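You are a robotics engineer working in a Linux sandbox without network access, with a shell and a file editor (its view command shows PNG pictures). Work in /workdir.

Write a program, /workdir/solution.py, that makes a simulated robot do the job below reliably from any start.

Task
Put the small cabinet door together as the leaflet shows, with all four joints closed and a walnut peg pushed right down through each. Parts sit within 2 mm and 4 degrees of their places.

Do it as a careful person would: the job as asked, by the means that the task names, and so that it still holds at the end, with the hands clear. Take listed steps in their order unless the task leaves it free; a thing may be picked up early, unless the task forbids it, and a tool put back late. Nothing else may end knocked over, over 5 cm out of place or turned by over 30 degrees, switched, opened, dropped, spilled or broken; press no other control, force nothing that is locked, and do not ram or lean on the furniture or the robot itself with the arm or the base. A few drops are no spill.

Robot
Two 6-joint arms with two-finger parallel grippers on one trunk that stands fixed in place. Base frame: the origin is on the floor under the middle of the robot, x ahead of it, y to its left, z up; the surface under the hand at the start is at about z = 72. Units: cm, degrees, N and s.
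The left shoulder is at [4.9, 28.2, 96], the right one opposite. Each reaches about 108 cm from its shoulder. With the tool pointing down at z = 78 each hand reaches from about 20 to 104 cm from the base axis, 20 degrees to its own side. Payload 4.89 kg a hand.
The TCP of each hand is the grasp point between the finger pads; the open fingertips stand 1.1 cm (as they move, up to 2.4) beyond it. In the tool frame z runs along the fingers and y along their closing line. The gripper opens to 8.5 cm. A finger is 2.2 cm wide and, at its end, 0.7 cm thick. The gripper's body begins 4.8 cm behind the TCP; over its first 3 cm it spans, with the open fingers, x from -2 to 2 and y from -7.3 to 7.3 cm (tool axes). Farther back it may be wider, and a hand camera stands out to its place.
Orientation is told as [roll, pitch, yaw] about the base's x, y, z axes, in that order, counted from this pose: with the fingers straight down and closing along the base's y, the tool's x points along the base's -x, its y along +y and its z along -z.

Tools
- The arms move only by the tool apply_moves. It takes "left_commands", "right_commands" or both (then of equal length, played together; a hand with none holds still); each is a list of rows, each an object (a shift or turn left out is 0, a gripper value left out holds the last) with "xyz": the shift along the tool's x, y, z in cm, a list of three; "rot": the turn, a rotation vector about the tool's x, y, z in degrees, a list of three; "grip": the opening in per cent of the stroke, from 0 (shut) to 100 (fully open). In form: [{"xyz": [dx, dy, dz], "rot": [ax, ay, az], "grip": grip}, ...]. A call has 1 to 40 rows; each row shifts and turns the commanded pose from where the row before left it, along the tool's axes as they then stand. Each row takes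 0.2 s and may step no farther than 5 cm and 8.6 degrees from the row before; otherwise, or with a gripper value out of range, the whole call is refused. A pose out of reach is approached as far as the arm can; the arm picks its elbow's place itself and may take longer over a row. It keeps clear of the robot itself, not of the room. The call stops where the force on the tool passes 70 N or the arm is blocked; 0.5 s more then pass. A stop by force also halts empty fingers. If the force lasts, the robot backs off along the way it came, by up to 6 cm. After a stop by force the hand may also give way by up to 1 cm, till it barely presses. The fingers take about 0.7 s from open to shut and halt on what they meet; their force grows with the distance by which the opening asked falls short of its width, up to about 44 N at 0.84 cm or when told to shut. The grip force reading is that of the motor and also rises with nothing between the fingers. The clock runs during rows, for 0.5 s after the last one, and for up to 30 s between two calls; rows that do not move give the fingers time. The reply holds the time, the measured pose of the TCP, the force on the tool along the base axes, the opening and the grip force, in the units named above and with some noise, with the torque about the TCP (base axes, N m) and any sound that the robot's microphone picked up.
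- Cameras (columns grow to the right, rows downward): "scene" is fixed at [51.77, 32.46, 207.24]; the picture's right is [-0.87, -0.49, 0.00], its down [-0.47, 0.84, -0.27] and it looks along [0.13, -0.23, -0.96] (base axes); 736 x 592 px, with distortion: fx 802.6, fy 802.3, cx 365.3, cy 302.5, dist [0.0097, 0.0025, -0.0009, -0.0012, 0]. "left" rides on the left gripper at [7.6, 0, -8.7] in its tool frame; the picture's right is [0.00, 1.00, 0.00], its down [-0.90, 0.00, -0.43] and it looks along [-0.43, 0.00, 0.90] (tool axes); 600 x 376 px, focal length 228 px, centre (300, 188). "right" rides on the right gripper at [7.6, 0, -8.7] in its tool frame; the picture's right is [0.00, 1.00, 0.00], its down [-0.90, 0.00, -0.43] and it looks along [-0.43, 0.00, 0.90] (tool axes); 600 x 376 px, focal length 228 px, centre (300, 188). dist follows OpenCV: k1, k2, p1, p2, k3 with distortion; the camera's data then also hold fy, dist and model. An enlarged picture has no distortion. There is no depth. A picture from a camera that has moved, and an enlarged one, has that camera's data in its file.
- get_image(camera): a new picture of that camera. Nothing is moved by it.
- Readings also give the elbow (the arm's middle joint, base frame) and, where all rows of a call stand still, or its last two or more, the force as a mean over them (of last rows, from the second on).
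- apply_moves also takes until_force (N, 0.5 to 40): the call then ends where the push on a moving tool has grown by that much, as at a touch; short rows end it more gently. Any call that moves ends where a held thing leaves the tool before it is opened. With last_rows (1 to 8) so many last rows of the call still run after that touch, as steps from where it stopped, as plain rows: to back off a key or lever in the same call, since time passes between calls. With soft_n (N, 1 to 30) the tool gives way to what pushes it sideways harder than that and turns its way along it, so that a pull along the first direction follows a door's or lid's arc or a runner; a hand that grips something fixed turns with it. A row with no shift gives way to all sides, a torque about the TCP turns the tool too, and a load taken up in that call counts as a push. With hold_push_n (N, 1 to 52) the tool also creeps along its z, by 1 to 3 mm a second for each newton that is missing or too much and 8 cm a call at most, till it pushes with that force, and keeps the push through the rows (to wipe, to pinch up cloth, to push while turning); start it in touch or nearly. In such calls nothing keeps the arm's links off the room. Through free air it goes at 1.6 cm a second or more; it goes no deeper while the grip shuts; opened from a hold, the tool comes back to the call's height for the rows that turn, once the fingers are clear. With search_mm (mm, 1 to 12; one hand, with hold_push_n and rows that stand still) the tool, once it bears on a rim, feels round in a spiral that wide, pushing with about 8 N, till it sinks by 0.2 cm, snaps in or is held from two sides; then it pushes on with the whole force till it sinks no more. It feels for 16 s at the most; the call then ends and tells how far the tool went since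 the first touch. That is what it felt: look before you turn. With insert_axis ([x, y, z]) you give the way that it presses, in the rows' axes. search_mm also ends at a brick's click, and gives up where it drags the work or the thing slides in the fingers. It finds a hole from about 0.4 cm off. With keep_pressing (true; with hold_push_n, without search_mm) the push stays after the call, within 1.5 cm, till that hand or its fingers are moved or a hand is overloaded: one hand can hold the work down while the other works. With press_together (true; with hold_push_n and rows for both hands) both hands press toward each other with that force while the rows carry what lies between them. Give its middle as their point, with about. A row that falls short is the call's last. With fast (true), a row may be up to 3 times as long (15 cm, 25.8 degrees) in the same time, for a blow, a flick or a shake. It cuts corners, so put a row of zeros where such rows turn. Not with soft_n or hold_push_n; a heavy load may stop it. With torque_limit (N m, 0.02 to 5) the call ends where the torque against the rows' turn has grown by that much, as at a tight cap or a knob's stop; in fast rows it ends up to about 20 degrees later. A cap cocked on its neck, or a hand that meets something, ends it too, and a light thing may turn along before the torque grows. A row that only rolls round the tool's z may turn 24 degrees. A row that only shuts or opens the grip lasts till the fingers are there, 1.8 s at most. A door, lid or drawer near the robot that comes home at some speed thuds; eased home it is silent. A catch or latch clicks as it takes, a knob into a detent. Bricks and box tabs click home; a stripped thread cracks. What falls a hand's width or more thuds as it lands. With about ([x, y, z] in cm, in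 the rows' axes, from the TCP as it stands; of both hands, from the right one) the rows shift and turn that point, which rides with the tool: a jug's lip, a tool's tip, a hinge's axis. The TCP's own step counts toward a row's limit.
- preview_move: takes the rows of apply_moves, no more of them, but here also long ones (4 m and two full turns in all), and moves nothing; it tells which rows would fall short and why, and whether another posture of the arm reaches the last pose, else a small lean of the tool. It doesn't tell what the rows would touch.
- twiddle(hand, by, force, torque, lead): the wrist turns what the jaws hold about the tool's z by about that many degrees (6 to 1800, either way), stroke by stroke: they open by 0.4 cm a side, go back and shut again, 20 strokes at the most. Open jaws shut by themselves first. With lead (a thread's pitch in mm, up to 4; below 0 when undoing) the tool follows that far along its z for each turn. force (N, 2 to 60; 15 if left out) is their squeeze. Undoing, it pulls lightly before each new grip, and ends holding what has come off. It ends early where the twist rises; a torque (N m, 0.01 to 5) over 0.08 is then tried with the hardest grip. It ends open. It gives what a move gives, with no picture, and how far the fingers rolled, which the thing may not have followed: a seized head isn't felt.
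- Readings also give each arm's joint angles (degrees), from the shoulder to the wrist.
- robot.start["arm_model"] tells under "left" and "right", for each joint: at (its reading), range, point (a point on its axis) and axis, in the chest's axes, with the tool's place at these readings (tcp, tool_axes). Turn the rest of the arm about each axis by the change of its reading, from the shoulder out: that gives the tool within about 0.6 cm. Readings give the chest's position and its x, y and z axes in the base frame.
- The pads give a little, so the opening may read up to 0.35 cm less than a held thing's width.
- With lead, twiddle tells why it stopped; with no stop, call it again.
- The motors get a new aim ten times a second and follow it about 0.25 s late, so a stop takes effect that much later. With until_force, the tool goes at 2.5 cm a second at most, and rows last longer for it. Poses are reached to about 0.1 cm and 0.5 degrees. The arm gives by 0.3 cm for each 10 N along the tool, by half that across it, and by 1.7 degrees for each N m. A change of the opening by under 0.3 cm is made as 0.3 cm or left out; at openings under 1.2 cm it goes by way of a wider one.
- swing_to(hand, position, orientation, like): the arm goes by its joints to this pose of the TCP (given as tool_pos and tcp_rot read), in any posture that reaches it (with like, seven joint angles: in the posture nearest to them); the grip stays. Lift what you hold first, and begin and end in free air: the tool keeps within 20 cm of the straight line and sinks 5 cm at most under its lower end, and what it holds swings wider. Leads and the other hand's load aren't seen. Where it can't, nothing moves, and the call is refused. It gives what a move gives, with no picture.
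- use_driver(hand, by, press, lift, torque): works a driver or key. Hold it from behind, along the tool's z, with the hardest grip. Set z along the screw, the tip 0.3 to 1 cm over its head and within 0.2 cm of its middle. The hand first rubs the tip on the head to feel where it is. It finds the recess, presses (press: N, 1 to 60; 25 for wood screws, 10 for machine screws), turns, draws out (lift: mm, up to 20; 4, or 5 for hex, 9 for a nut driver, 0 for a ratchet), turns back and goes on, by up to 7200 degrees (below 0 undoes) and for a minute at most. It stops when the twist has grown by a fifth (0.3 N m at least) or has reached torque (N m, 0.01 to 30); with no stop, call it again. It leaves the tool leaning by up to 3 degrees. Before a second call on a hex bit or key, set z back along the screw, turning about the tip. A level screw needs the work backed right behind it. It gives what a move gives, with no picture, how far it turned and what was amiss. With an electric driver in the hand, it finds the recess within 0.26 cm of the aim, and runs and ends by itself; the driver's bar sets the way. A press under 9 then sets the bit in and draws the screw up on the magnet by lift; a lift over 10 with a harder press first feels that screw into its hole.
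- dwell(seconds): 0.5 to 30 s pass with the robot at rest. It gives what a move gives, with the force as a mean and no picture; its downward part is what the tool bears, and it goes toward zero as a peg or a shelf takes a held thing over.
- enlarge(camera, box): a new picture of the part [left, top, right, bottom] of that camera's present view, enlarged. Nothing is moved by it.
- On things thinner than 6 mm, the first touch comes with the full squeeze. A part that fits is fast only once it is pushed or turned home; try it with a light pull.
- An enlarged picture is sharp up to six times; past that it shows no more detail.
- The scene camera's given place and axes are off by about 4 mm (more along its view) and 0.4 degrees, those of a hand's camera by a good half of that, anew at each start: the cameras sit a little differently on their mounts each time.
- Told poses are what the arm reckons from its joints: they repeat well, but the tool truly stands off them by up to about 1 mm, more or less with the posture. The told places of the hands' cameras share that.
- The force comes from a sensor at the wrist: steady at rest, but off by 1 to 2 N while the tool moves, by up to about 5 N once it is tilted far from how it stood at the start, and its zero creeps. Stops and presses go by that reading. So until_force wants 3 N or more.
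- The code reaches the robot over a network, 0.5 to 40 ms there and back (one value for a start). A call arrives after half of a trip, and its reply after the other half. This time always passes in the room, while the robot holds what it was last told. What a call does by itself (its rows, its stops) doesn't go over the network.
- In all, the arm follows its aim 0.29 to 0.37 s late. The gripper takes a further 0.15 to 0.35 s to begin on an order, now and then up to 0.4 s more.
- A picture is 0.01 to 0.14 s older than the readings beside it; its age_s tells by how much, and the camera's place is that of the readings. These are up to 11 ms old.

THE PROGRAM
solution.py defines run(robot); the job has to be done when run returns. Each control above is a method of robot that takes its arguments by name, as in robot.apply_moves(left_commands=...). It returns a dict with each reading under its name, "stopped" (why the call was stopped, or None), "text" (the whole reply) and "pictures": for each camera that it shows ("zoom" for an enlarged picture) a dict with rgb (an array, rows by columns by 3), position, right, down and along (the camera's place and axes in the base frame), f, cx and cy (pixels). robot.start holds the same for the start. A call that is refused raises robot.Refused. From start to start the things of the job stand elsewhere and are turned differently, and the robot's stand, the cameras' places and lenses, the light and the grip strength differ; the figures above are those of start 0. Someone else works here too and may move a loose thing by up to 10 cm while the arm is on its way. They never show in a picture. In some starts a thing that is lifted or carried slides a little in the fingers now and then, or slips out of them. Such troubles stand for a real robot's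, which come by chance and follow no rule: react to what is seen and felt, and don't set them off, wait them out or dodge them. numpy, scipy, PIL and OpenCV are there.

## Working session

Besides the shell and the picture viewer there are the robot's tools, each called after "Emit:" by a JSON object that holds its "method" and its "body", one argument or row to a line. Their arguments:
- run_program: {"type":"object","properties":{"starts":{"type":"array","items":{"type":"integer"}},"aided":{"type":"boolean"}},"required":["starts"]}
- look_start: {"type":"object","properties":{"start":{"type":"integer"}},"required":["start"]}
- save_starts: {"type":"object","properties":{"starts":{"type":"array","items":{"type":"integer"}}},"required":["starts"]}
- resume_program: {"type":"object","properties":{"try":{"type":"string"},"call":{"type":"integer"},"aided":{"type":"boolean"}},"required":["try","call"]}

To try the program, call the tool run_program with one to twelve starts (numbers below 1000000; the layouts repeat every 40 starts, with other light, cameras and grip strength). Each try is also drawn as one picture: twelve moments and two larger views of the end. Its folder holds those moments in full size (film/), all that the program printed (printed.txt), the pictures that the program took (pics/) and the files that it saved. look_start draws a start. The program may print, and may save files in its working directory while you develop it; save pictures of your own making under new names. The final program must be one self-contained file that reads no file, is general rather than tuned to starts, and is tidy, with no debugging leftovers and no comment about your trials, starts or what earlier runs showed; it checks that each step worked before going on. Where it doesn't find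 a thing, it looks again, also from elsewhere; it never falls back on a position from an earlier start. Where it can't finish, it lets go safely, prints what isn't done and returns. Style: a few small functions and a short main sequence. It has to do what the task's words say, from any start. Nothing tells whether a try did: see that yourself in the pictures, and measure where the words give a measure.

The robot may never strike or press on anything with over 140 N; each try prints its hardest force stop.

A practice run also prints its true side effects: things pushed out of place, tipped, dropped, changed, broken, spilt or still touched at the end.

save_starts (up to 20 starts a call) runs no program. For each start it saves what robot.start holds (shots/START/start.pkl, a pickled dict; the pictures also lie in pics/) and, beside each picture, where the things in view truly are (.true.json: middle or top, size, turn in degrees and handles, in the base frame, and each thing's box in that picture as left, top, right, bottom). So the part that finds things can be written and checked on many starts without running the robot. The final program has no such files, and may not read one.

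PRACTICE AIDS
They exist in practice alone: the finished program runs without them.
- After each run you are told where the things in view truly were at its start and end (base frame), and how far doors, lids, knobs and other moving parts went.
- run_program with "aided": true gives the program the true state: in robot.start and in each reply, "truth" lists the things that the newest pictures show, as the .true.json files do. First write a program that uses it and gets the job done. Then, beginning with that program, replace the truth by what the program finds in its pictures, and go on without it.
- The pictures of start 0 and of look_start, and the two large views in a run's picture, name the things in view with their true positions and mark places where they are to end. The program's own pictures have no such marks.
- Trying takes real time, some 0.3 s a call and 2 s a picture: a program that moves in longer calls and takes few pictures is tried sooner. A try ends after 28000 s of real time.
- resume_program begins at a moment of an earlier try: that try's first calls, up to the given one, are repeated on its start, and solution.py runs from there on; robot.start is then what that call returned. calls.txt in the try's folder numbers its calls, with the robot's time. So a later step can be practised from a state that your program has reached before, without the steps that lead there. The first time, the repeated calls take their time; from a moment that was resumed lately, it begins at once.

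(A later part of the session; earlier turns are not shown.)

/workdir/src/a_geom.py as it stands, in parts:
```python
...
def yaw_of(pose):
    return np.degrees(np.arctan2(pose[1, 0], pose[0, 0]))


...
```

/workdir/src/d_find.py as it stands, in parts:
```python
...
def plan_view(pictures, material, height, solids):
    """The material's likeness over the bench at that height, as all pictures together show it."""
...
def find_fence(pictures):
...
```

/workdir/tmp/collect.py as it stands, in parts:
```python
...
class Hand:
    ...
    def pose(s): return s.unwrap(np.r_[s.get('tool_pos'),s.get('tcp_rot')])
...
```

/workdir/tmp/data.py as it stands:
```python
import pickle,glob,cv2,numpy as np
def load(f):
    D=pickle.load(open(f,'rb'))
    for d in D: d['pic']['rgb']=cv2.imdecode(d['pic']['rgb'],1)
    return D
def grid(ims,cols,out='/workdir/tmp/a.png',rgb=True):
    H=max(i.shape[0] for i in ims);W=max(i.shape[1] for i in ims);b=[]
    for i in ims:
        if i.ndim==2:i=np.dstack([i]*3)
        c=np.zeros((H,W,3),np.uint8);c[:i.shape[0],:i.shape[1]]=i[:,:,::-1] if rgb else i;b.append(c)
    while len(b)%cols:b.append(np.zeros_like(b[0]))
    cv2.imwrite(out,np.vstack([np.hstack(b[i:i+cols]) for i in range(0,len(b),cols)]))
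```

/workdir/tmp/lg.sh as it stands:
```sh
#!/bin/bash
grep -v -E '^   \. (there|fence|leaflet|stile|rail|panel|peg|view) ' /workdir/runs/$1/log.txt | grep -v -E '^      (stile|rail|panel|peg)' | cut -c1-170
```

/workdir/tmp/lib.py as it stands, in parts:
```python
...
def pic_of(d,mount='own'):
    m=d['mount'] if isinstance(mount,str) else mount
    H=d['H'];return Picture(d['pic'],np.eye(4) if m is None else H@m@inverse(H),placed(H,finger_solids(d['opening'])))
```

Emit:
{"method": "run_program", "body": {
  "starts": [28,29,40,41,42,45,46,47,48,49,53,55],
  "aided": true
}}

```text
start 28: the program ran to its end; ended at 914 s after 413 calls; force stops 0; side effects: none; picture: runs/028_start28/film.png
truly, at the start (base frame, cm): door stile middle [72.4, 3.4, 72.9], turned -135.0 degrees; door rail middle [87.5, 30.9, 72.9], turned 65.0 degrees; door rail middle [66.0, 27.2, 72.9], turned 122.0 degrees; raised panel middle [87.1, 19.1, 72.9], turned -175.0 degrees; door stile middle [65.0, -20.6, 72.9], turned 111.0 degrees; walnut peg middle [87.1, -21.9, 73.6], turned 155.0 degrees; walnut peg middle [91.0, -25.8, 73.6], turned 170.0 degrees; walnut peg middle [98.6, -37.2, 73.6], turned -166.0 degrees; walnut peg middle [89.9, -43.2, 73.6], turned 21.0 degrees; peg block middle [81.0, -33.0, 72.9], turned -90.0 degrees
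truly, at the end (base frame, cm): door stile middle [83.6, -5.1, 72.9], turned -90.0 degrees; door rail middle [79.5, -14.7, 72.9], turned 90.0 degrees; door rail middle [79.5, 4.5, 72.9], turned -90.0 degrees; raised panel middle [79.6, -5.1, 72.9], turned 90.0 degrees; door stile middle [75.5, -5.0, 72.9], turned 90.0 degrees; walnut peg middle [83.1, -14.7, 73.9], turned 156.0 degrees; walnut peg middle [83.1, 4.5, 73.9], turned -162.0 degrees; walnut peg middle [75.9, 4.6, 73.9], turned -136.0 degrees; walnut peg middle [75.9, -14.6, 73.9], turned 20.0 degrees
Setback: the panel slipped out of the fingers
Setback: the peg is not where it was
The door is together and pegged.
cpu 75.55596166699999 pictures 97 time 914.2

start 29: the program ran to its end; ended at 1003 s after 435 calls; force stops 0; side effects: none; picture: runs/028_start29/film.png
truly, at the start (base frame, cm): door stile middle [76.1, -6.2, 72.9], turned 87.0 degrees; door rail middle [62.4, 13.0, 72.9], turned 132.0 degrees; door rail middle [71.3, 38.8, 72.9], turned -40.0 degrees; raised panel middle [75.5, 23.6, 72.9], turned -178.0 degrees; door stile middle [65.7, -9.9, 72.9], turned 84.0 degrees; walnut peg middle [72.4, -20.6, 73.6], turned 140.0 degrees; walnut peg middle [78.5, -24.1, 73.6], turned -46.0 degrees; walnut peg middle [80.0, -38.7, 73.6], turned 34.0 degrees; walnut peg middle [69.6, -32.9, 73.6], turned 162.0 degrees; peg block middle [83.9, -32.1, 72.9], turned -95.0 degrees
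truly, at the end (base frame, cm): door stile middle [83.6, 0.1, 72.9], turned -90.0 degrees; door rail middle [79.6, 9.7, 72.9], turned -90.0 degrees; door rail middle [79.6, -9.5, 72.9], turned 90.0 degrees; raised panel middle [79.7, 0.2, 72.9], turned 90.0 degrees; door stile middle [75.6, 0.1, 72.9], turned 90.0 degrees; walnut peg middle [83.2, 9.7, 73.9], turned 170.0 degrees; walnut peg middle [83.2, -9.5, 73.9], turned -45.0 degrees; walnut peg middle [76.0, 9.7, 73.9], turned 65.0 degrees; walnut peg middle [76.0, -9.5, 73.9], turned 164.0 degrees
Setback: the rail slipped out of the fingers
Setback: the rail slipped out of the fingers
Setback: the stile slipped out of the fingers
The door is together and pegged.
cpu 84.988199261 pictures 101 time 1003.3

start 40: the program ran to its end; ended at 1038 s after 484 calls; force stops 0; side effects: none; picture: runs/028_start40/film.png
truly, at the start (base frame, cm): door stile middle [84.4, 4.4, 72.9], turned -139.0 degrees; door rail middle [101.9, 8.4, 72.9], turned -65.0 degrees; door rail middle [71.9, 4.6, 72.9], turned 121.0 degrees; raised panel middle [88.6, 26.4, 72.9], turned -46.0 degrees; door stile middle [47.0, -1.2, 72.9], turned 28.0 degrees; walnut peg middle [69.9, -7.6, 73.6], turned -68.0 degrees; walnut peg middle [68.1, -2.0, 73.6], turned -141.0 degrees; walnut peg middle [58.8, -7.8, 73.6], turned 1.0 degrees; walnut peg middle [62.3, -3.7, 73.6], turned -121.0 degrees; peg block middle [62.2, -17.0, 72.9], turned -135.0 degrees
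truly, at the end (base frame, cm): door stile middle [84.1, 1.2, 72.9], turned -135.0 degrees; door rail middle [88.0, 10.8, 72.9], turned -135.0 degrees; door rail middle [74.4, -2.8, 72.9], turned 45.0 degrees; raised panel middle [81.2, 4.1, 72.9], turned 45.0 degrees; door stile middle [78.4, 6.8, 72.9], turned 45.0 degrees; walnut peg middle [93.5, 9.3, 73.2], turned 117.0 degrees; walnut peg middle [54.2, -7.4, 73.6], turned -140.0 degrees; walnut peg middle [58.8, -7.8, 73.6], turned 1.0 degrees; walnut peg middle [62.3, -3.7, 73.6], turned -121.0 degrees; peg block middle [62.2, -17.0, 72.9], turned -135.0 degrees
Setback: the fingers missed the rail
Setback: the peg slipped out of the fingers
Setback: the peg cannot be moved
Setback: the peg cannot be moved
Setback: the peg cannot be moved
Setback: the peg cannot be moved
Setback: the peg cannot be moved
Setback: the peg cannot be moved
Setback: the peg cannot be moved
Not done: pegging joint 1, pegging joint 2, pegging joint 3, pegging joint 4
cpu 128.48934514700002 pictures 144 time 1037.9

start 41: the program ran to its end; ended at 821 s after 364 calls; force stops 0; side effects: none; picture: runs/028_start41/film.png
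truly, at the start (base frame, cm): door stile middle [77.8, 25.8, 72.9], turned 96.0 degrees; door rail middle [64.4, -1.4, 72.9], turned 160.0 degrees; door rail middle [87.1, 31.6, 72.9], turned 0.0 degrees; raised panel middle [64.1, 12.5, 72.9], turned -23.0 degrees; door stile middle [64.5, -17.5, 72.9], turned -147.0 degrees; walnut peg middle [82.6, -3.5, 73.6], turned 148.0 degrees; walnut peg middle [91.4, -21.4, 73.6], turned -113.0 degrees; walnut peg middle [86.1, -22.7, 73.6], turned -108.0 degrees; walnut peg middle [87.5, -31.2, 73.6], turned -48.0 degrees; peg block middle [81.0, -23.0, 72.9], turned -90.0 degrees
truly, at the end (base frame, cm): door stile middle [75.5, 5.1, 72.9], turned 90.0 degrees; door rail middle [79.6, 14.7, 72.9], turned -89.0 degrees; door rail middle [79.6, -4.5, 72.9], turned 91.0 degrees; raised panel middle [79.7, 5.2, 72.9], turned -90.0 degrees; door stile middle [83.6, 5.2, 72.9], turned -90.0 degrees; walnut peg middle [83.2, 14.8, 73.9], turned 150.0 degrees; walnut peg middle [75.9, -4.6, 73.9], turned -81.0 degrees; walnut peg middle [83.2, -4.4, 73.9], turned -78.0 degrees; walnut peg middle [76.0, 14.6, 73.9], turned -17.0 degrees
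Setback: the fingers met something on the way to the stile
The door is together and pegged.
cpu 57.162508876000004 pictures 74 time 820.7

start 42: the program ran to its end; ended at 1042 s after 469 calls; force stops 0; side effects: none; picture: runs/028_start42/film.png
truly, at the start (base frame, cm): door stile middle [62.2, 21.5, 72.9], turned 141.0 degrees; door rail middle [87.5, 38.3, 72.9], turned -15.0 degrees; door rail middle [87.2, 16.1, 72.9], turned -8.0 degrees; raised panel middle [69.8, -6.9, 72.9], turned -121.0 degrees; door stile middle [59.5, -29.6, 72.9], turned -90.0 degrees; walnut peg middle [89.2, -22.4, 73.6], turned -128.0 degrees; walnut peg middle [64.0, -26.5, 73.6], turned 91.0 degrees; walnut peg middle [70.3, -30.8, 73.6], turned -78.0 degrees; walnut peg middle [81.1, -37.7, 73.6], turned 116.0 degrees; peg block middle [76.0, -28.0, 72.9], turned -90.0 degrees
truly, at the end (base frame, cm): door stile middle [78.6, -0.1, 72.9], turned -90.0 degrees; door rail middle [74.6, -9.6, 72.9], turned 90.0 degrees; door rail middle [74.6, 9.6, 72.9], turned -90.0 degrees; raised panel middle [74.7, 0.0, 72.9], turned 90.0 degrees; door stile middle [70.6, 0.0, 72.9], turned 90.0 degrees; walnut peg middle [78.2, 9.5, 73.9], turned -99.0 degrees; walnut peg middle [78.2, -9.6, 73.9], turned 91.0 degrees; walnut peg middle [71.0, -9.6, 73.9], turned -48.0 degrees; walnut peg middle [71.0, 9.6, 73.9], turned 110.0 degrees; peg block middle [76.0, -28.0, 72.9], turned -90.0 degrees
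Setback: the fingers met something on the way to the panel
Setback: the panel slipped out of the fingers
Setback: the panel slipped out of the fingers
Setback: the rail slipped out of the fingers
The door is together and pegged.
cpu 101.195242738 pictures 110 time 1042.2

start 45: the program ran to its end; ended at 818 s after 374 calls; force stops 0; side effects: none; picture: runs/028_start45/film.png
truly, at the start (base frame, cm): door stile middle [88.7, -17.8, 72.9], turned -101.0 degrees; door rail middle [69.5, -4.2, 72.9], turned -128.0 degrees; door rail middle [62.9, 11.4, 72.9], turned -71.0 degrees; raised panel middle [67.9, 20.6, 72.9], turned 176.0 degrees; door stile middle [64.5, -23.7, 72.9], turned 102.0 degrees; walnut peg middle [77.3, -15.3, 73.6], turned 58.0 degrees; walnut peg middle [74.2, -25.9, 74.4], turned -98.0 degrees; walnut peg middle [80.3, -33.7, 73.6], turned -20.0 degrees; walnut peg middle [73.7, -40.5, 73.6], turned 152.0 degrees; peg block middle [73.9, -27.9, 72.9], turned -98.0 degrees
truly, at the end (base frame, cm): door stile middle [78.6, 0.0, 72.9], turned -90.0 degrees; door rail middle [74.6, -9.7, 72.9], turned 90.0 degrees; door rail middle [74.6, 9.5, 72.9], turned -90.0 degrees; raised panel middle [74.6, -0.1, 72.9], turned 90.0 degrees; door stile middle [70.6, -0.1, 72.9], turned 90.0 degrees; walnut peg middle [78.2, 9.6, 73.9], turned 87.0 degrees; walnut peg middle [78.1, -9.6, 73.9], turned -99.0 degrees; walnut peg middle [71.0, -9.7, 73.9], turned 11.0 degrees; walnut peg middle [71.0, 9.5, 73.9], turned -177.0 degrees; peg block middle [73.9, -27.9, 72.9], turned -98.0 degrees
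Setback: the fingers missed the stile
The door is together and pegged.
cpu 56.78667339 pictures 76 time 818.4

start 46: the program ran to its end; ended at 226 s after 148 calls; force stops 0; side effects: none; picture: runs/028_start46/film.png
truly, at the start (base frame, cm): door stile middle [70.2, 5.9, 72.9], turned -170.0 degrees; door rail middle [86.4, 8.1, 72.9], turned 2.0 degrees; door rail middle [75.5, 33.0, 72.9], turned -167.0 degrees; raised panel middle [95.7, 29.9, 72.9], turned -47.0 degrees; door stile middle [70.7, -18.6, 72.9], turned -95.0 degrees; walnut peg middle [86.6, -13.7, 73.6], turned -69.0 degrees; walnut peg middle [77.6, -24.9, 73.6], turned 164.0 degrees; walnut peg middle [96.5, -15.4, 73.6], turned 2.0 degrees; walnut peg middle [94.6, -29.9, 73.6], turned -179.0 degrees; peg block middle [86.0, -28.0, 72.9], turned -90.0 degrees
truly, at the end (base frame, cm): door stile middle [70.2, 5.9, 72.9], turned -170.0 degrees; door rail middle [86.4, 8.1, 72.9], turned 2.0 degrees; door rail middle [75.5, 33.0, 72.9], turned -167.0 degrees; raised panel middle [95.7, 29.9, 72.9], turned -47.0 degrees; door stile middle [70.7, -18.6, 72.9], turned -95.0 degrees; walnut peg middle [86.6, -13.7, 73.6], turned -69.0 degrees; walnut peg middle [77.6, -24.9, 73.6], turned 164.0 degrees; walnut peg middle [96.5, -15.4, 73.6], turned 2.0 degrees; walnut peg middle [94.6, -29.9, 73.6], turned -179.0 degrees
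Setback: the fence or the leaflet is not to be seen
Setback: the fence or the leaflet is not to be seen
Setback: the fence or the leaflet is not to be seen
Setback: the fence or the leaflet is not to be seen
Setback: the fence or the leaflet is not to be seen
Setback: the fence or the leaflet is not to be seen
Setback: the fence or the leaflet is not to be seen
Setback: the fence or the leaflet is not to be seen
Not done: fitting the first stile, fitting the left rail, fitting the right rail, fitting the panel, fitting the second stile, pegging joint 1, pegging joint 2, pegging joint 3, pegging joint 4
cpu 17.089748478 pictures 64 time 226.1

start 47: the program ran to its end; ended at 873 s after 388 calls; force stops 0; side effects: none; picture: runs/028_start47/film.png
truly, at the start (base frame, cm): door stile middle [69.7, 6.7, 72.9], turned -41.0 degrees; door rail middle [61.5, 24.6, 72.9], turned 88.0 degrees; door rail middle [61.4, 33.8, 72.9], turned 57.0 degrees; raised panel middle [74.3, 30.5, 72.9], turned 79.0 degrees; door stile middle [67.1, -24.5, 72.9], turned -109.0 degrees; walnut peg middle [91.3, -9.1, 73.6], turned -22.0 degrees; walnut peg middle [86.9, -17.2, 73.6], turned -110.0 degrees; walnut peg middle [94.5, -15.0, 73.6], turned 34.0 degrees; walnut peg middle [88.9, -30.9, 73.6], turned -43.0 degrees; peg block middle [81.0, -23.0, 72.9], turned -90.0 degrees
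truly, at the end (base frame, cm): door stile middle [83.6, 4.9, 72.9], turned -90.0 degrees; door rail middle [79.6, 14.5, 72.9], turned -90.0 degrees; door rail middle [79.6, -4.7, 72.9], turned 90.0 degrees; raised panel middle [79.5, 4.9, 72.9], turned -90.0 degrees; door stile middle [75.6, 4.9, 72.9], turned 90.0 degrees; walnut peg middle [83.2, 14.6, 73.9], turned 9.0 degrees; walnut peg middle [83.2, -4.7, 73.9], turned -80.0 degrees; walnut peg middle [76.0, -4.7, 73.9], turned 64.0 degrees; walnut peg middle [76.0, 14.6, 73.9], turned -14.0 degrees
Setback: the rail slipped out of the fingers
Setback: the fingers missed the rail
The door is together and pegged.
cpu 70.872718132 pictures 87 time 873.5

start 48: the program ran to its end; ended at 849 s after 380 calls; force stops 0; side effects: none; picture: runs/028_start48/film.png
truly, at the start (base frame, cm): door stile middle [76.5, 18.8, 72.9], turned -89.0 degrees; door rail middle [60.7, 33.5, 72.9], turned -104.0 degrees; door rail middle [59.4, 18.9, 72.9], turned 1.0 degrees; raised panel middle [69.9, 55.5, 72.9], turned -46.0 degrees; door stile middle [68.9, 6.8, 72.9], turned 87.0 degrees; walnut peg middle [83.1, -5.2, 73.6], turned 163.0 degrees; walnut peg middle [88.3, 1.7, 73.6], turned -91.0 degrees; walnut peg middle [83.3, -8.9, 73.6], turned -31.0 degrees; walnut peg middle [86.7, -18.9, 73.6], turned 123.0 degrees; peg block middle [76.0, -8.0, 72.9], turned -90.0 degrees
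truly, at the end (base frame, cm): door stile middle [78.6, 18.8, 72.9], turned -90.0 degrees; door rail middle [74.6, 28.4, 72.9], turned -90.0 degrees; door rail middle [74.6, 9.2, 72.9], turned 90.0 degrees; raised panel middle [74.6, 18.8, 72.9], turned -90.0 degrees; door stile middle [70.6, 18.8, 72.9], turned 90.0 degrees; walnut peg middle [78.2, 9.2, 73.9], turned -166.0 degrees; walnut peg middle [78.2, 28.4, 73.9], turned -61.0 degrees; walnut peg middle [71.0, 9.2, 73.9], turned -1.0 degrees; walnut peg middle [71.0, 28.4, 73.9], turned -168.0 degrees
Setback: the rail slipped out of the fingers
Setback: the panel slipped out of the fingers
The door is together and pegged.
cpu 68.637152691 pictures 86 time 848.5

start 49: the program ran to its end; ended at 835 s after 367 calls; force stops 0; side effects: none; picture: runs/028_start49/film.png
truly, at the start (base frame, cm): door stile middle [83.8, 18.0, 72.9], turned -177.0 degrees; door rail middle [98.0, 28.2, 72.9], turned -5.0 degrees; door rail middle [70.7, 38.0, 72.9], turned 44.0 degrees; raised panel middle [78.2, 5.0, 72.9], turned -151.0 degrees; door stile middle [76.7, -14.9, 72.9], turned 8.0 degrees; walnut peg middle [95.8, -28.3, 73.6], turned -146.0 degrees; walnut peg middle [80.3, -24.2, 73.6], turned 126.0 degrees; walnut peg middle [92.6, -29.4, 73.6], turned 86.0 degrees; walnut peg middle [72.1, -43.8, 73.6], turned 54.0 degrees
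truly, at the end (base frame, cm): door stile middle [80.6, -4.9, 72.9], turned 90.0 degrees; door rail middle [84.6, 4.7, 72.9], turned -90.0 degrees; door rail middle [84.6, -14.5, 72.9], turned 90.0 degrees; raised panel middle [84.5, -5.0, 72.9], turned 90.0 degrees; door stile middle [88.6, -4.9, 72.9], turned -90.0 degrees; walnut peg middle [81.0, -14.5, 73.9], turned -146.0 degrees; walnut peg middle [88.2, 4.7, 73.9], turned 156.0 degrees; walnut peg middle [88.2, -14.5, 73.9], turned 86.0 degrees; walnut peg middle [81.0, 4.7, 73.9], turned 62.0 degrees
Setback: the fingers met something on the way to the panel
The door is together and pegged.
cpu 62.022648048 pictures 74 time 834.5

start 53: the program ran to its end; ended at 1134 s after 515 calls; force stops 0; side effects: none; picture: runs/028_start53/film.png
truly, at the start (base frame, cm): door stile middle [78.1, 2.3, 72.9], turned -90.0 degrees; door rail middle [69.0, 6.9, 72.9], turned -27.0 degrees; door rail middle [64.0, 35.2, 72.9], turned -23.0 degrees; raised panel middle [80.2, 21.1, 72.9], turned 170.0 degrees; door stile middle [65.1, -24.1, 72.9], turned 108.0 degrees; walnut peg middle [87.8, -15.1, 73.6], turned -94.0 degrees; walnut peg middle [88.8, -24.0, 73.6], turned -10.0 degrees; walnut peg middle [81.3, -35.3, 73.6], turned 179.0 degrees; walnut peg middle [70.1, -40.3, 73.6], turned 111.0 degrees; peg block middle [76.0, -28.0, 72.9], turned -90.0 degrees
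truly, at the end (base frame, cm): door stile middle [78.6, -0.1, 72.9], turned -90.0 degrees; door rail middle [74.6, 9.5, 72.9], turned -90.0 degrees; door rail middle [74.6, -9.7, 72.9], turned 90.0 degrees; raised panel middle [74.5, -0.1, 72.9], turned 90.0 degrees; door stile middle [70.6, -0.1, 72.9], turned 90.0 degrees; walnut peg middle [78.2, 9.5, 73.9], turned -64.0 degrees; walnut peg middle [78.2, -9.7, 73.9], turned -13.0 degrees; walnut peg middle [71.0, -9.7, 73.9], turned -152.0 degrees; walnut peg middle [71.0, 9.5, 73.9], turned 139.0 degrees; peg block middle [76.0, -28.0, 72.9], turned -90.0 degrees
Setback: the stile slipped out of the fingers
Setback: a stile of the door is not where it was
Setback: the rail slipped out of the fingers
Setback: the panel slipped out of the fingers
The door is together and pegged.
cpu 98.07989921400001 pictures 117 time 1133.8

start 55: the program ran to its end; ended at 874 s after 377 calls; force stops 0; side effects: none; picture: runs/028_start55/film.png
truly, at the start (base frame, cm): door stile middle [61.3, 10.6, 72.9], turned 87.0 degrees; door rail middle [76.8, 19.4, 72.9], turned -38.0 degrees; door rail middle [91.9, 27.7, 72.9], turned 42.0 degrees; raised panel middle [73.7, -0.4, 72.9], turned 86.0 degrees; door stile middle [64.7, -18.5, 72.9], turned -79.0 degrees; walnut peg middle [81.4, -6.4, 73.6], turned 132.0 degrees; walnut peg middle [70.9, -16.0, 73.6], turned 125.0 degrees; walnut peg middle [86.0, -21.0, 73.6], turned 142.0 degrees; walnut peg middle [88.7, -31.1, 73.6], turned -161.0 degrees; peg block middle [81.0, -23.0, 72.9], turned -90.0 degrees
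truly, at the end (base frame, cm): door stile middle [83.6, 4.8, 72.9], turned -90.0 degrees; door rail middle [79.6, 14.4, 72.9], turned -90.0 degrees; door rail middle [79.6, -4.8, 72.9], turned 90.0 degrees; raised panel middle [79.6, 4.7, 72.9], turned 90.0 degrees; door stile middle [75.6, 4.8, 72.9], turned 90.0 degrees; walnut peg middle [76.0, -4.8, 73.9], turned 132.0 degrees; walnut peg middle [83.2, 14.4, 73.9], turned 156.0 degrees; walnut peg middle [83.2, -4.8, 73.9], turned 170.0 degrees; walnut peg middle [76.0, 14.4, 73.9], turned -132.0 degrees
The door is together and pegged.
cpu 60.719431317 pictures 77 time 873.5
```

```bash
cd /workdir; head -12 runs/028_start46/log.txt; cat tmp/v.py; cat tmp/lib.py; python3 tmp/v.py 028_start46 0 1 2 3
```

```text
   . fence 0.8 0.44
   . leaflet -0.0 0.0
   . fence 0.71 0.42
   . leaflet -0.0 0.0
Setback: the fence or the leaflet is not to be seen
   . fence 0.81 0.4
   . leaflet -0.0 0.0
   . fence 0.72 0.47
   . leaflet -0.0 0.0
Setback: the fence or the leaflet is not to be seen
   . fence 0.81 0.48
   . leaflet -0.0 0.0
from lib import *
D=load(f'runs/{sys.argv[1]}/data.pkl')
ims=[]
for i in map(int,sys.argv[2:]):
    im=(255*(D[i]['pic']['rgb']/255.)**.7).astype('u1').copy();cv2.putText(im,f"{i} t={D[i]['time']}",(5,20),0,.6,(255,0,0),2);ims.append(im)
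grid(ims,min(3,len(ims)))
import glob,sys
sys.path.insert(0,'/workdir/tmp')
for _f in sorted(glob.glob('/workdir/src/*.py')): exec(compile(open(_f).read(),_f,'exec'),globals())
from data import load,grid
import pickle
np.set_printoptions(precision=2,suppress=True,linewidth=200)
def hpose(d): p=d['pose']; return frame(p[0],p[1],p[2],p[5],p[4],p[3])
def draw(rgb,pic,things,scale=1,gam=.7,solids=()):
    im=(255*(rgb/255.)**gam).astype('u1')
    im=cv2.resize(im,None,fx=scale,fy=scale,interpolation=cv2.INTER_CUBIC)
    for t in things:
        e=t.shape.edges;eye=apply(inverse(t.pose),pic.eye);v=unit(eye-e[:,:3]);a=(v*e[:,6:9]).sum(1)>0;b=(v*e[:,9:12]).sum(1)>0
        k=np.where(e[:,12]>0,a^b,a|b);P=apply(t.pose,e[k,:3])
        if t.shape is not PEG: P=P[~hidden(P,pic.eye,solids_of([t]))]
        P=P[pic.shows(P,solids)]
        for u in (pic.project(P)+.5)*scale-.5: cv2.circle(im,(int(round(u[0]*16)),int(round(u[1]*16))),10,(0,255,255),-1,cv2.LINE_AA,4)
    return im
exec(open('/workdir/tmp/z_notes.py').read())
def pic_of(d,mount='own'):
    m=d['mount'] if isinstance(mount,str) else mount
    H=d['H'];return Picture(d['pic'],np.eye(4) if m is None else H@m@inverse(H),placed(H,finger_solids(d['opening'])))
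```

View /workdir/tmp/a.png

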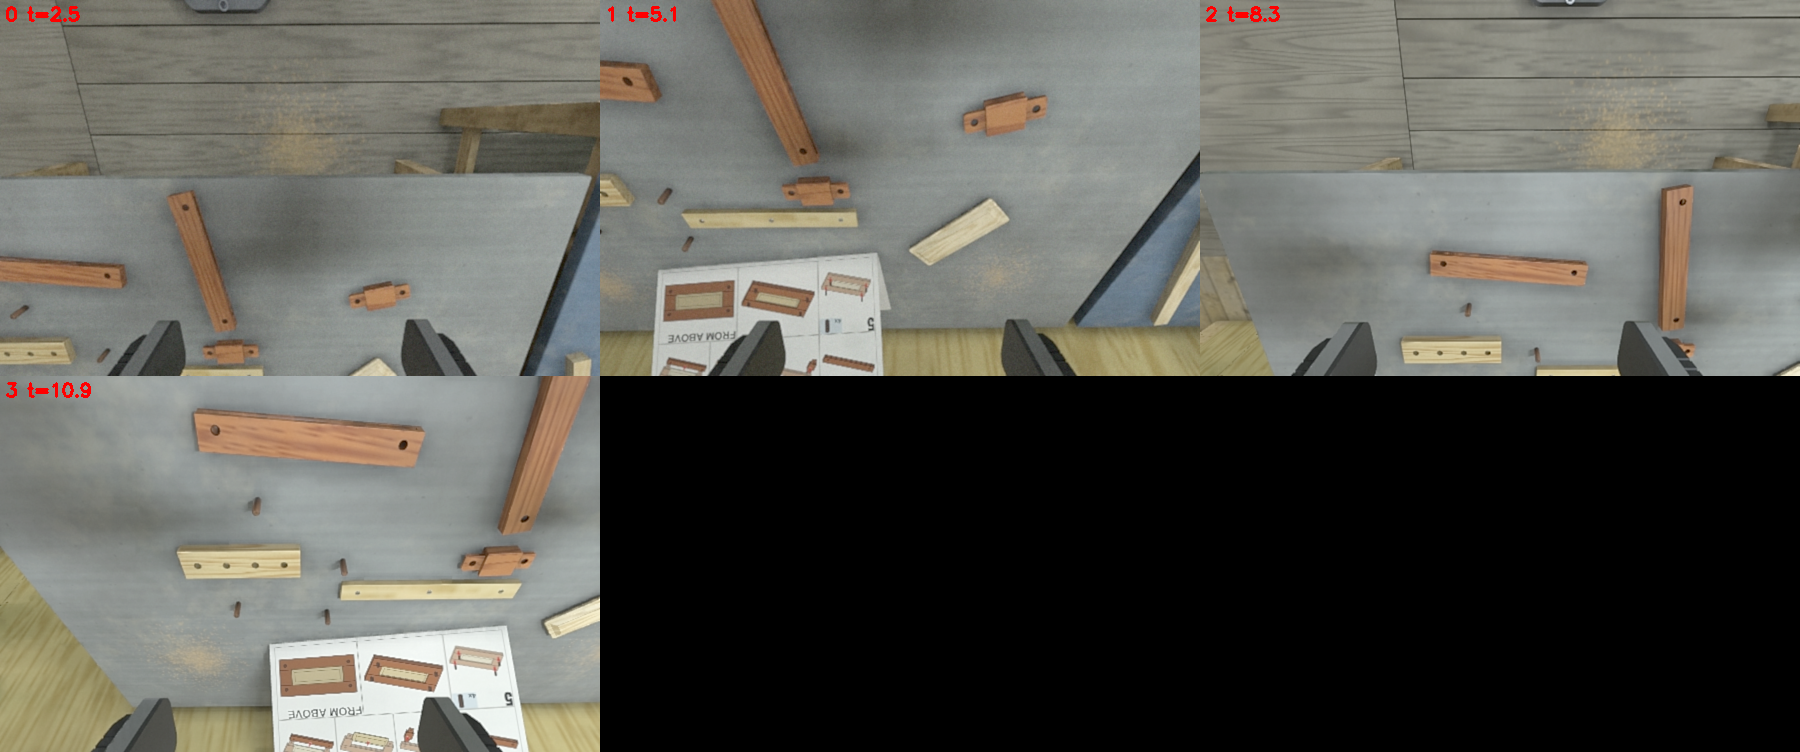

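```bash
cd /workdir; cat > tmp/t38.py <<'E'
from lib import *
D=load(f'runs/{sys.argv[1]}/data.pkl')
P=[pic_of(d) for d in D[:4]]
f=find_fence(P);print(f.pose[:2,3],yaw_of(f.pose))
v=plan_view(P,'pine',72.6,[])
w=plan_view(P,'paper',72.6,[])
cv2.imwrite('tmp/a.png',cv2.resize(np.vstack([v,w])*255,None,fx=1.5,fy=1.5))
E
python3 tmp/t38.py 028_start46; cat tmp/t30.py | head -40
```

```text
   . fence 0.8 0.44
[ 82.61 -63.29] 179.55445468064096
from lib import *
import io
def surveys(D):
    out=[];cur=[]
    for i,d in enumerate(D+[None]):
        if d is not None and abs(d['pic']['f']-325.7)<1.5: cur.append(i)
        else:
            if len(cur)>=4: out.append(cur)
            cur=[]
    return out
for r in sys.argv[1:]:
    D=load(f'{r}/data.pkl');SS=surveys(D)
    I=[s for s in SS if all(D[i]['mount'] is not None for i in s)][0]
    for I in (SS[0],I):
        P=[pic_of(D[i]) for i in I];T=list({(o['name'],tuple(o['centre'])):o for i in I for o in D[i]['truth'] or []}.values())
        with contextlib.redirect_stdout(None):
            fence=find_fence(P);leaf=find_leaflet(P,fence)
            if not leaf: print(r,'no leaflet');continue
            known=[fence,leaf];allowed=region(fence.pose,(-59,59),(-35,34))
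            for sh in (STILE,RAIL,RAIL,PANEL,STILE,PANEL):
                t=find_part(sh,P,known,allowed);known+=[t] if t else []
        res=[]
        for k in range(5):
            o=io.StringIO()
            with contextlib.redirect_stdout(o): t=find_peg(P,known,allowed)
            sc=max(float(l.split()[2])*float(l.split()[3])**2 for l in o.getvalue().strip().split('\n'))
            if t: known.append(t);res.append('%.2f/%.2f'%(sc,min(np.linalg.norm(t.pose[:3,3]-o['centre']) for o in T if 'walnut' in o['name'])))
            else: res.append('(%.2f)'%sc);break
        print(r,len(P),len(known)-2,*res,flush=True)[ WARN:0@1.222] global loadsave.cpp:1063 imwrite_ Unsupported depth image for selected encoder is fallbacked to CV_8U.
```

View /workdir/tmp/a.png

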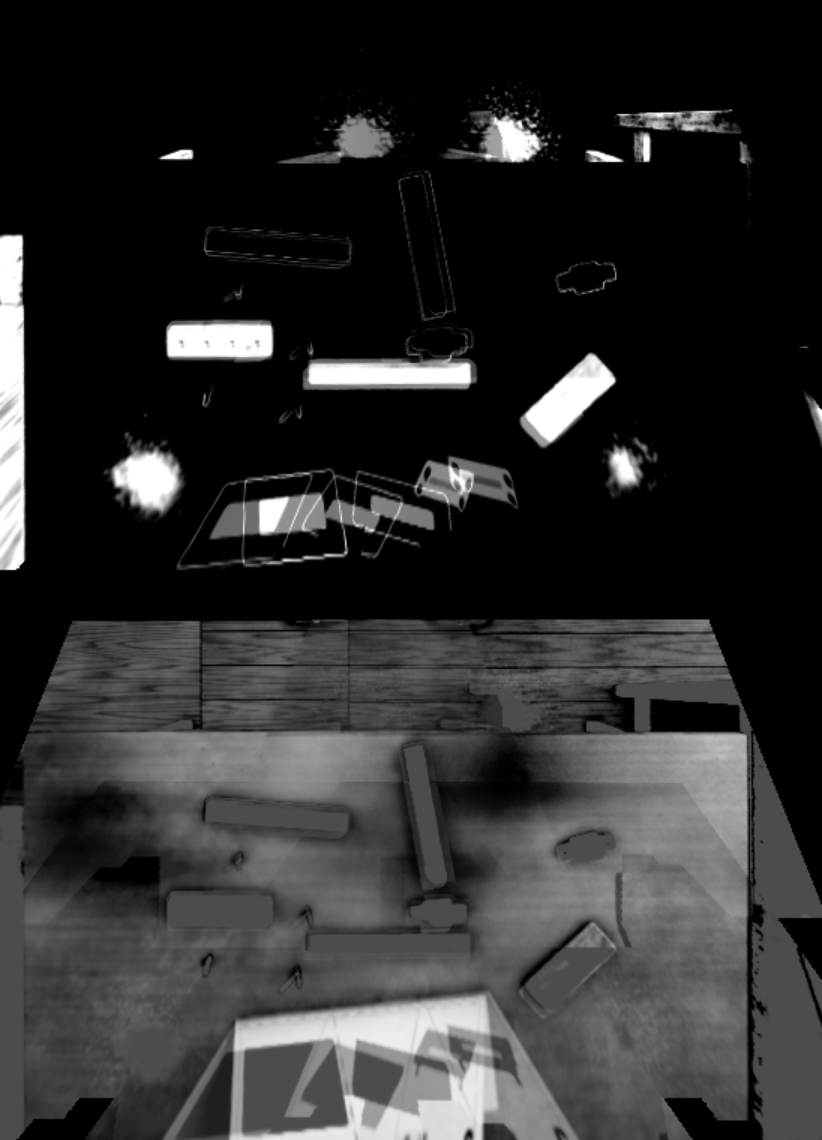

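```bash
cd /workdir; tmp/lg.sh 028_start40 | grep -n "" | sed -n '/PEG 0/,$p' | head -40; python3 - <<'E'
import pickle
d=pickle.load(open('/workdir/runs/028_start40/data.pkl','rb'))
for i,p in enumerate(d):
    T=[o for o in p['truth'] or [] if 'walnut' in o['name'] and o['centre'][0]>90]
    if T and i<85: print(i,p['time'],p['side'],T)
E
grep -n "      peg " runs/028_start40/log.txt | tail -8; grep -n "\. peg" runs/028_start40/log.txt | tail -22
```

```text
136:   . PEG 0 626.0
137:   . FETCH peg left cost 2.0 [69.84 -7.6 ] -> [90.47  8.39]
138:   . track peg 0.87 [-0.01  0.1   0.  ]
139:   . settled [ 0.09 -0.01  0.08] 0.0
140:   . took peg 0.96
141:   . way peg 80 4 6.0 26.0 70.95
142:      STOP left stopped in row 28 (left hand): the held thing left the tool; the comma [91.24  8.48 79.91] [ 0.1  0.7 -0.2]
143:      TEXT ['stopped in row 28 (left hand): the held thing left the tool; the commanded pose is now the measured one']
144:Setback: the peg slipped out of the fingers
145:   . track stile 0.89 [-0.01 -0.    0.03]
146:   . track rail 0.97 [ 0.02  0.01 -0.03]
147:   . track rail 0.89 [ 0.02 -0.04 -0.14]
148:   . track panel 0.94 [-0.02 -0.   -0.07]
149:   . track stile 0.74 [-0.01  0.03  0.08]
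150:   DOOR [-0.31 -0.05 -0.08] [ 0.02  0.02 -0.03] [-0.02 -0.07 -0.14] [-0.02  0.07 -0.07] [ 0.01 -0.01  0.08]
151:SURVEY fence [86.13 -1.23] -134.9 leaflet [ 5.15 13.36 -0.22]
152:   . PEG 0 689.8
153:Setback: the peg cannot be moved
154:   . track stile 0.82 [-0.   -0.   -0.08]
155:   . track rail 0.92 [ 0.03 -0.01 -0.01]
156:   . track rail 0.86 [ 0.    0.   -0.11]
157:   . track panel 0.9 [-0.    0.02 -0.08]
158:   . track stile 0.8 [-0.03 -0.03 -0.06]
159:   DOOR [-0.29 -0.12 -0.05] [ 0.03  0.02 -0.01] [-0.   -0.07 -0.11] [-0.    0.06 -0.08] [ 0.03 -0.04 -0.06]
160:SURVEY fence [86.11 -1.23] -134.95 leaflet [ 5.12 13.35 -0.17]
161:   . PEG 0 744.4
162:Setback: the peg cannot be moved
163:   . track stile 0.87 [-0.01  0.01  0.01]
164:   . track rail 0.89 [ 0.   -0.01  0.03]
165:   . track rail 0.89 [ 0.02  0.08 -0.17]
166:   . track panel 0.98 [-0.02 -0.01 -0.15]
167:   . track stile 0.8 [-0.02  0.02 -0.  ]
168:   DOOR [-0.31 -0.1   0.  ] [0.   0.04 0.03] [-0.02  0.02 -0.17] [-0.02  0.06 -0.15] [ 0.02 -0.02 -0.  ]
169:SURVEY fence [86.12 -1.22] -134.94 leaflet [ 5.15 13.36 -0.23]
170:   . PEG 0 798.5
171:Setback: the peg cannot be moved
172:   . track stile 0.9 [-0.   -0.    0.02]
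173:   . track rail 0.96 [ 0.04  0.02 -0.06]
174:   . track rail 0.92 [ 0.02 -0.01 -0.21]
175:   . track panel 0.95 [-0.01  0.   -0.11]
67 654.6 left [{'name': 'walnut peg', 'centre': [93.5, 9.3, 73.2], 'size': [1.0, 1.0, 3.2], 'yaw': 117.0, 'tilt': 55, 'foot_top_z': [71.8, 74.5]}]
68 658.5 left [{'name': 'walnut peg', 'centre': [93.5, 9.3, 73.2], 'size': [1.0, 1.0, 3.2], 'yaw': 117.0, 'tilt': 55, 'foot_top_z': [71.8, 74.5]}]
69 661.0 left [{'name': 'walnut peg', 'centre': [93.5, 9.3, 73.2], 'size': [1.0, 1.0, 3.2], 'yaw': 117.0, 'tilt': 55, 'foot_top_z': [71.8, 74.5]}]
70 664.1 left [{'name': 'walnut peg', 'centre': [93.5, 9.3, 73.2], 'size': [1.0, 1.0, 3.2], 'yaw': 117.0, 'tilt': 55, 'foot_top_z': [71.8, 74.5]}]
71 666.8 left [{'name': 'walnut peg', 'centre': [93.5, 9.3, 73.2], 'size': [1.0, 1.0, 3.2], 'yaw': 117.0, 'tilt': 55, 'foot_top_z': [71.8, 74.5]}]
72 669.7 left [{'name': 'walnut peg', 'centre': [93.5, 9.3, 73.2], 'size': [1.0, 1.0, 3.2], 'yaw': 117.0, 'tilt': 55, 'foot_top_z': [71.8, 74.5]}]
73 678.4 right [{'name': 'walnut peg', 'centre': [93.5, 9.3, 73.2], 'size': [1.0, 1.0, 3.2], 'yaw': 117.0, 'tilt': 55, 'foot_top_z': [71.8, 74.5]}]
74 680.9 right [{'name': 'walnut peg', 'centre': [93.5, 9.3, 73.2], 'size': [1.0, 1.0, 3.2], 'yaw': 117.0, 'tilt': 55, 'foot_top_z': [71.8, 74.5]}]
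75 684.0 right [{'name': 'walnut peg', 'centre': [93.5, 9.3, 73.2], 'size': [1.0, 1.0, 3.2], 'yaw': 117.0, 'tilt': 55, 'foot_top_z': [71.8, 74.5]}]
76 686.9 right [{'name': 'walnut peg', 'centre': [93.5, 9.3, 73.2], 'size': [1.0, 1.0, 3.2], 'yaw': 117.0, 'tilt': 55, 'foot_top_z': [71.8, 74.5]}]
77 689.8 right [{'name': 'walnut peg', 'centre': [93.5, 9.3, 73.2], 'size': [1.0, 1.0, 3.2], 'yaw': 117.0, 'tilt': 55, 'foot_top_z': [71.8, 74.5]}]
78 710.7 left [{'name': 'walnut peg', 'centre': [93.5, 9.3, 73.2], 'size': [1.0, 1.0, 3.2], 'yaw': 117.0, 'tilt': 55, 'foot_top_z': [71.8, 74.5]}]
79 714.5 left [{'name': 'walnut peg', 'centre': [93.5, 9.3, 73.2], 'size': [1.0, 1.0, 3.2], 'yaw': 117.0, 'tilt': 55, 'foot_top_z': [71.8, 74.5]}]
80 717.1 left [{'name': 'walnut peg', 'centre': [93.5, 9.3, 73.2], 'size': [1.0, 1.0, 3.2], 'yaw': 117.0, 'tilt': 55, 'foot_top_z': [71.8, 74.5]}]
81 720.2 left [{'name': 'walnut peg', 'centre': [93.5, 9.3, 73.2], 'size': [1.0, 1.0, 3.2], 'yaw': 117.0, 'tilt': 55, 'foot_top_z': [71.8, 74.5]}]
82 723.0 left [{'name': 'walnut peg', 'centre': [93.5, 9.3, 73.2], 'size': [1.0, 1.0, 3.2], 'yaw': 117.0, 'tilt': 55, 'foot_top_z': [71.8, 74.5]}]
83 726.0 left [{'name': 'walnut peg', 'centre': [93.5, 9.3, 73.2], 'size': [1.0, 1.0, 3.2], 'yaw': 117.0, 'tilt': 55, 'foot_top_z': [71.8, 74.5]}]
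84 732.9 right [{'name': 'walnut peg', 'centre': [93.5, 9.3, 73.2], 'size': [1.0, 1.0, 3.2], 'yaw': 117.0, 'tilt': 55, 'foot_top_z': [71.8, 74.5]}]
550:      peg [58.71 -7.78 73.6 ] 0 [-0.09  0.02  0.   -0.  ]
551:      peg [93.65  9.22 72.47] 117 [ 0.15 -0.08 -0.73 -0.  ]
552:      peg [54.07 -7.37 73.6 ] 0 [-0.13  0.03  0.   -0.  ]
590:      peg block [ 62.16 -16.98  72.9 ] 45 [-0.04  0.02  0.   -0.01]
591:      peg [62.25 -3.7  73.6 ] 0 [-0.05 -0.    0.   -0.  ]
592:      peg [93.65  9.19 72.47] 117 [ 0.15 -0.11 -0.73 -0.  ]
593:      peg [58.72 -7.76 73.6 ] 0 [-0.08  0.04  0.   -0.  ]
594:      peg [54.08 -7.37 73.6 ] 0 [-0.12  0.03  0.   -0.  ]
546:   . peg 0.03 0.3
568:   . peg block 0.83 0.83
569:   . peg 0.61 0.84
570:   . peg 0.56 0.79
571:   . peg 0.15 0.35
572:   . peg 0.3 0.45
573:   . peg 0.03 0.31
574:   . peg 0.59 0.77
575:   . peg 0.56 0.79
576:   . peg 0.15 0.35
577:   . peg 0.3 0.45
578:   . peg 0.03 0.31
579:   . peg 0.59 0.77
580:   . peg 0.17 0.37
581:   . peg 0.18 0.29
582:   . peg 0.2 0.39
583:   . peg 0.03 0.31
584:   . peg 0.44 0.85
585:   . peg 0.16 0.46
586:   . peg 0.18 0.29
587:   . peg 0.2 0.39
588:   . peg 0.03 0.31
```

```bash
cd /workdir; python3 tmp/v.py 028_start40 67 69 71 72; ls runs/028_start40/film
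```

```text
00_0s.png
01_45s.png
02_77s.png
03_101s.png
04_165s.png
05_241s.png
06_334s.png
07_465s.png
08_647s.png
09_760s.png
10_898s.png
11_1038s.png
```

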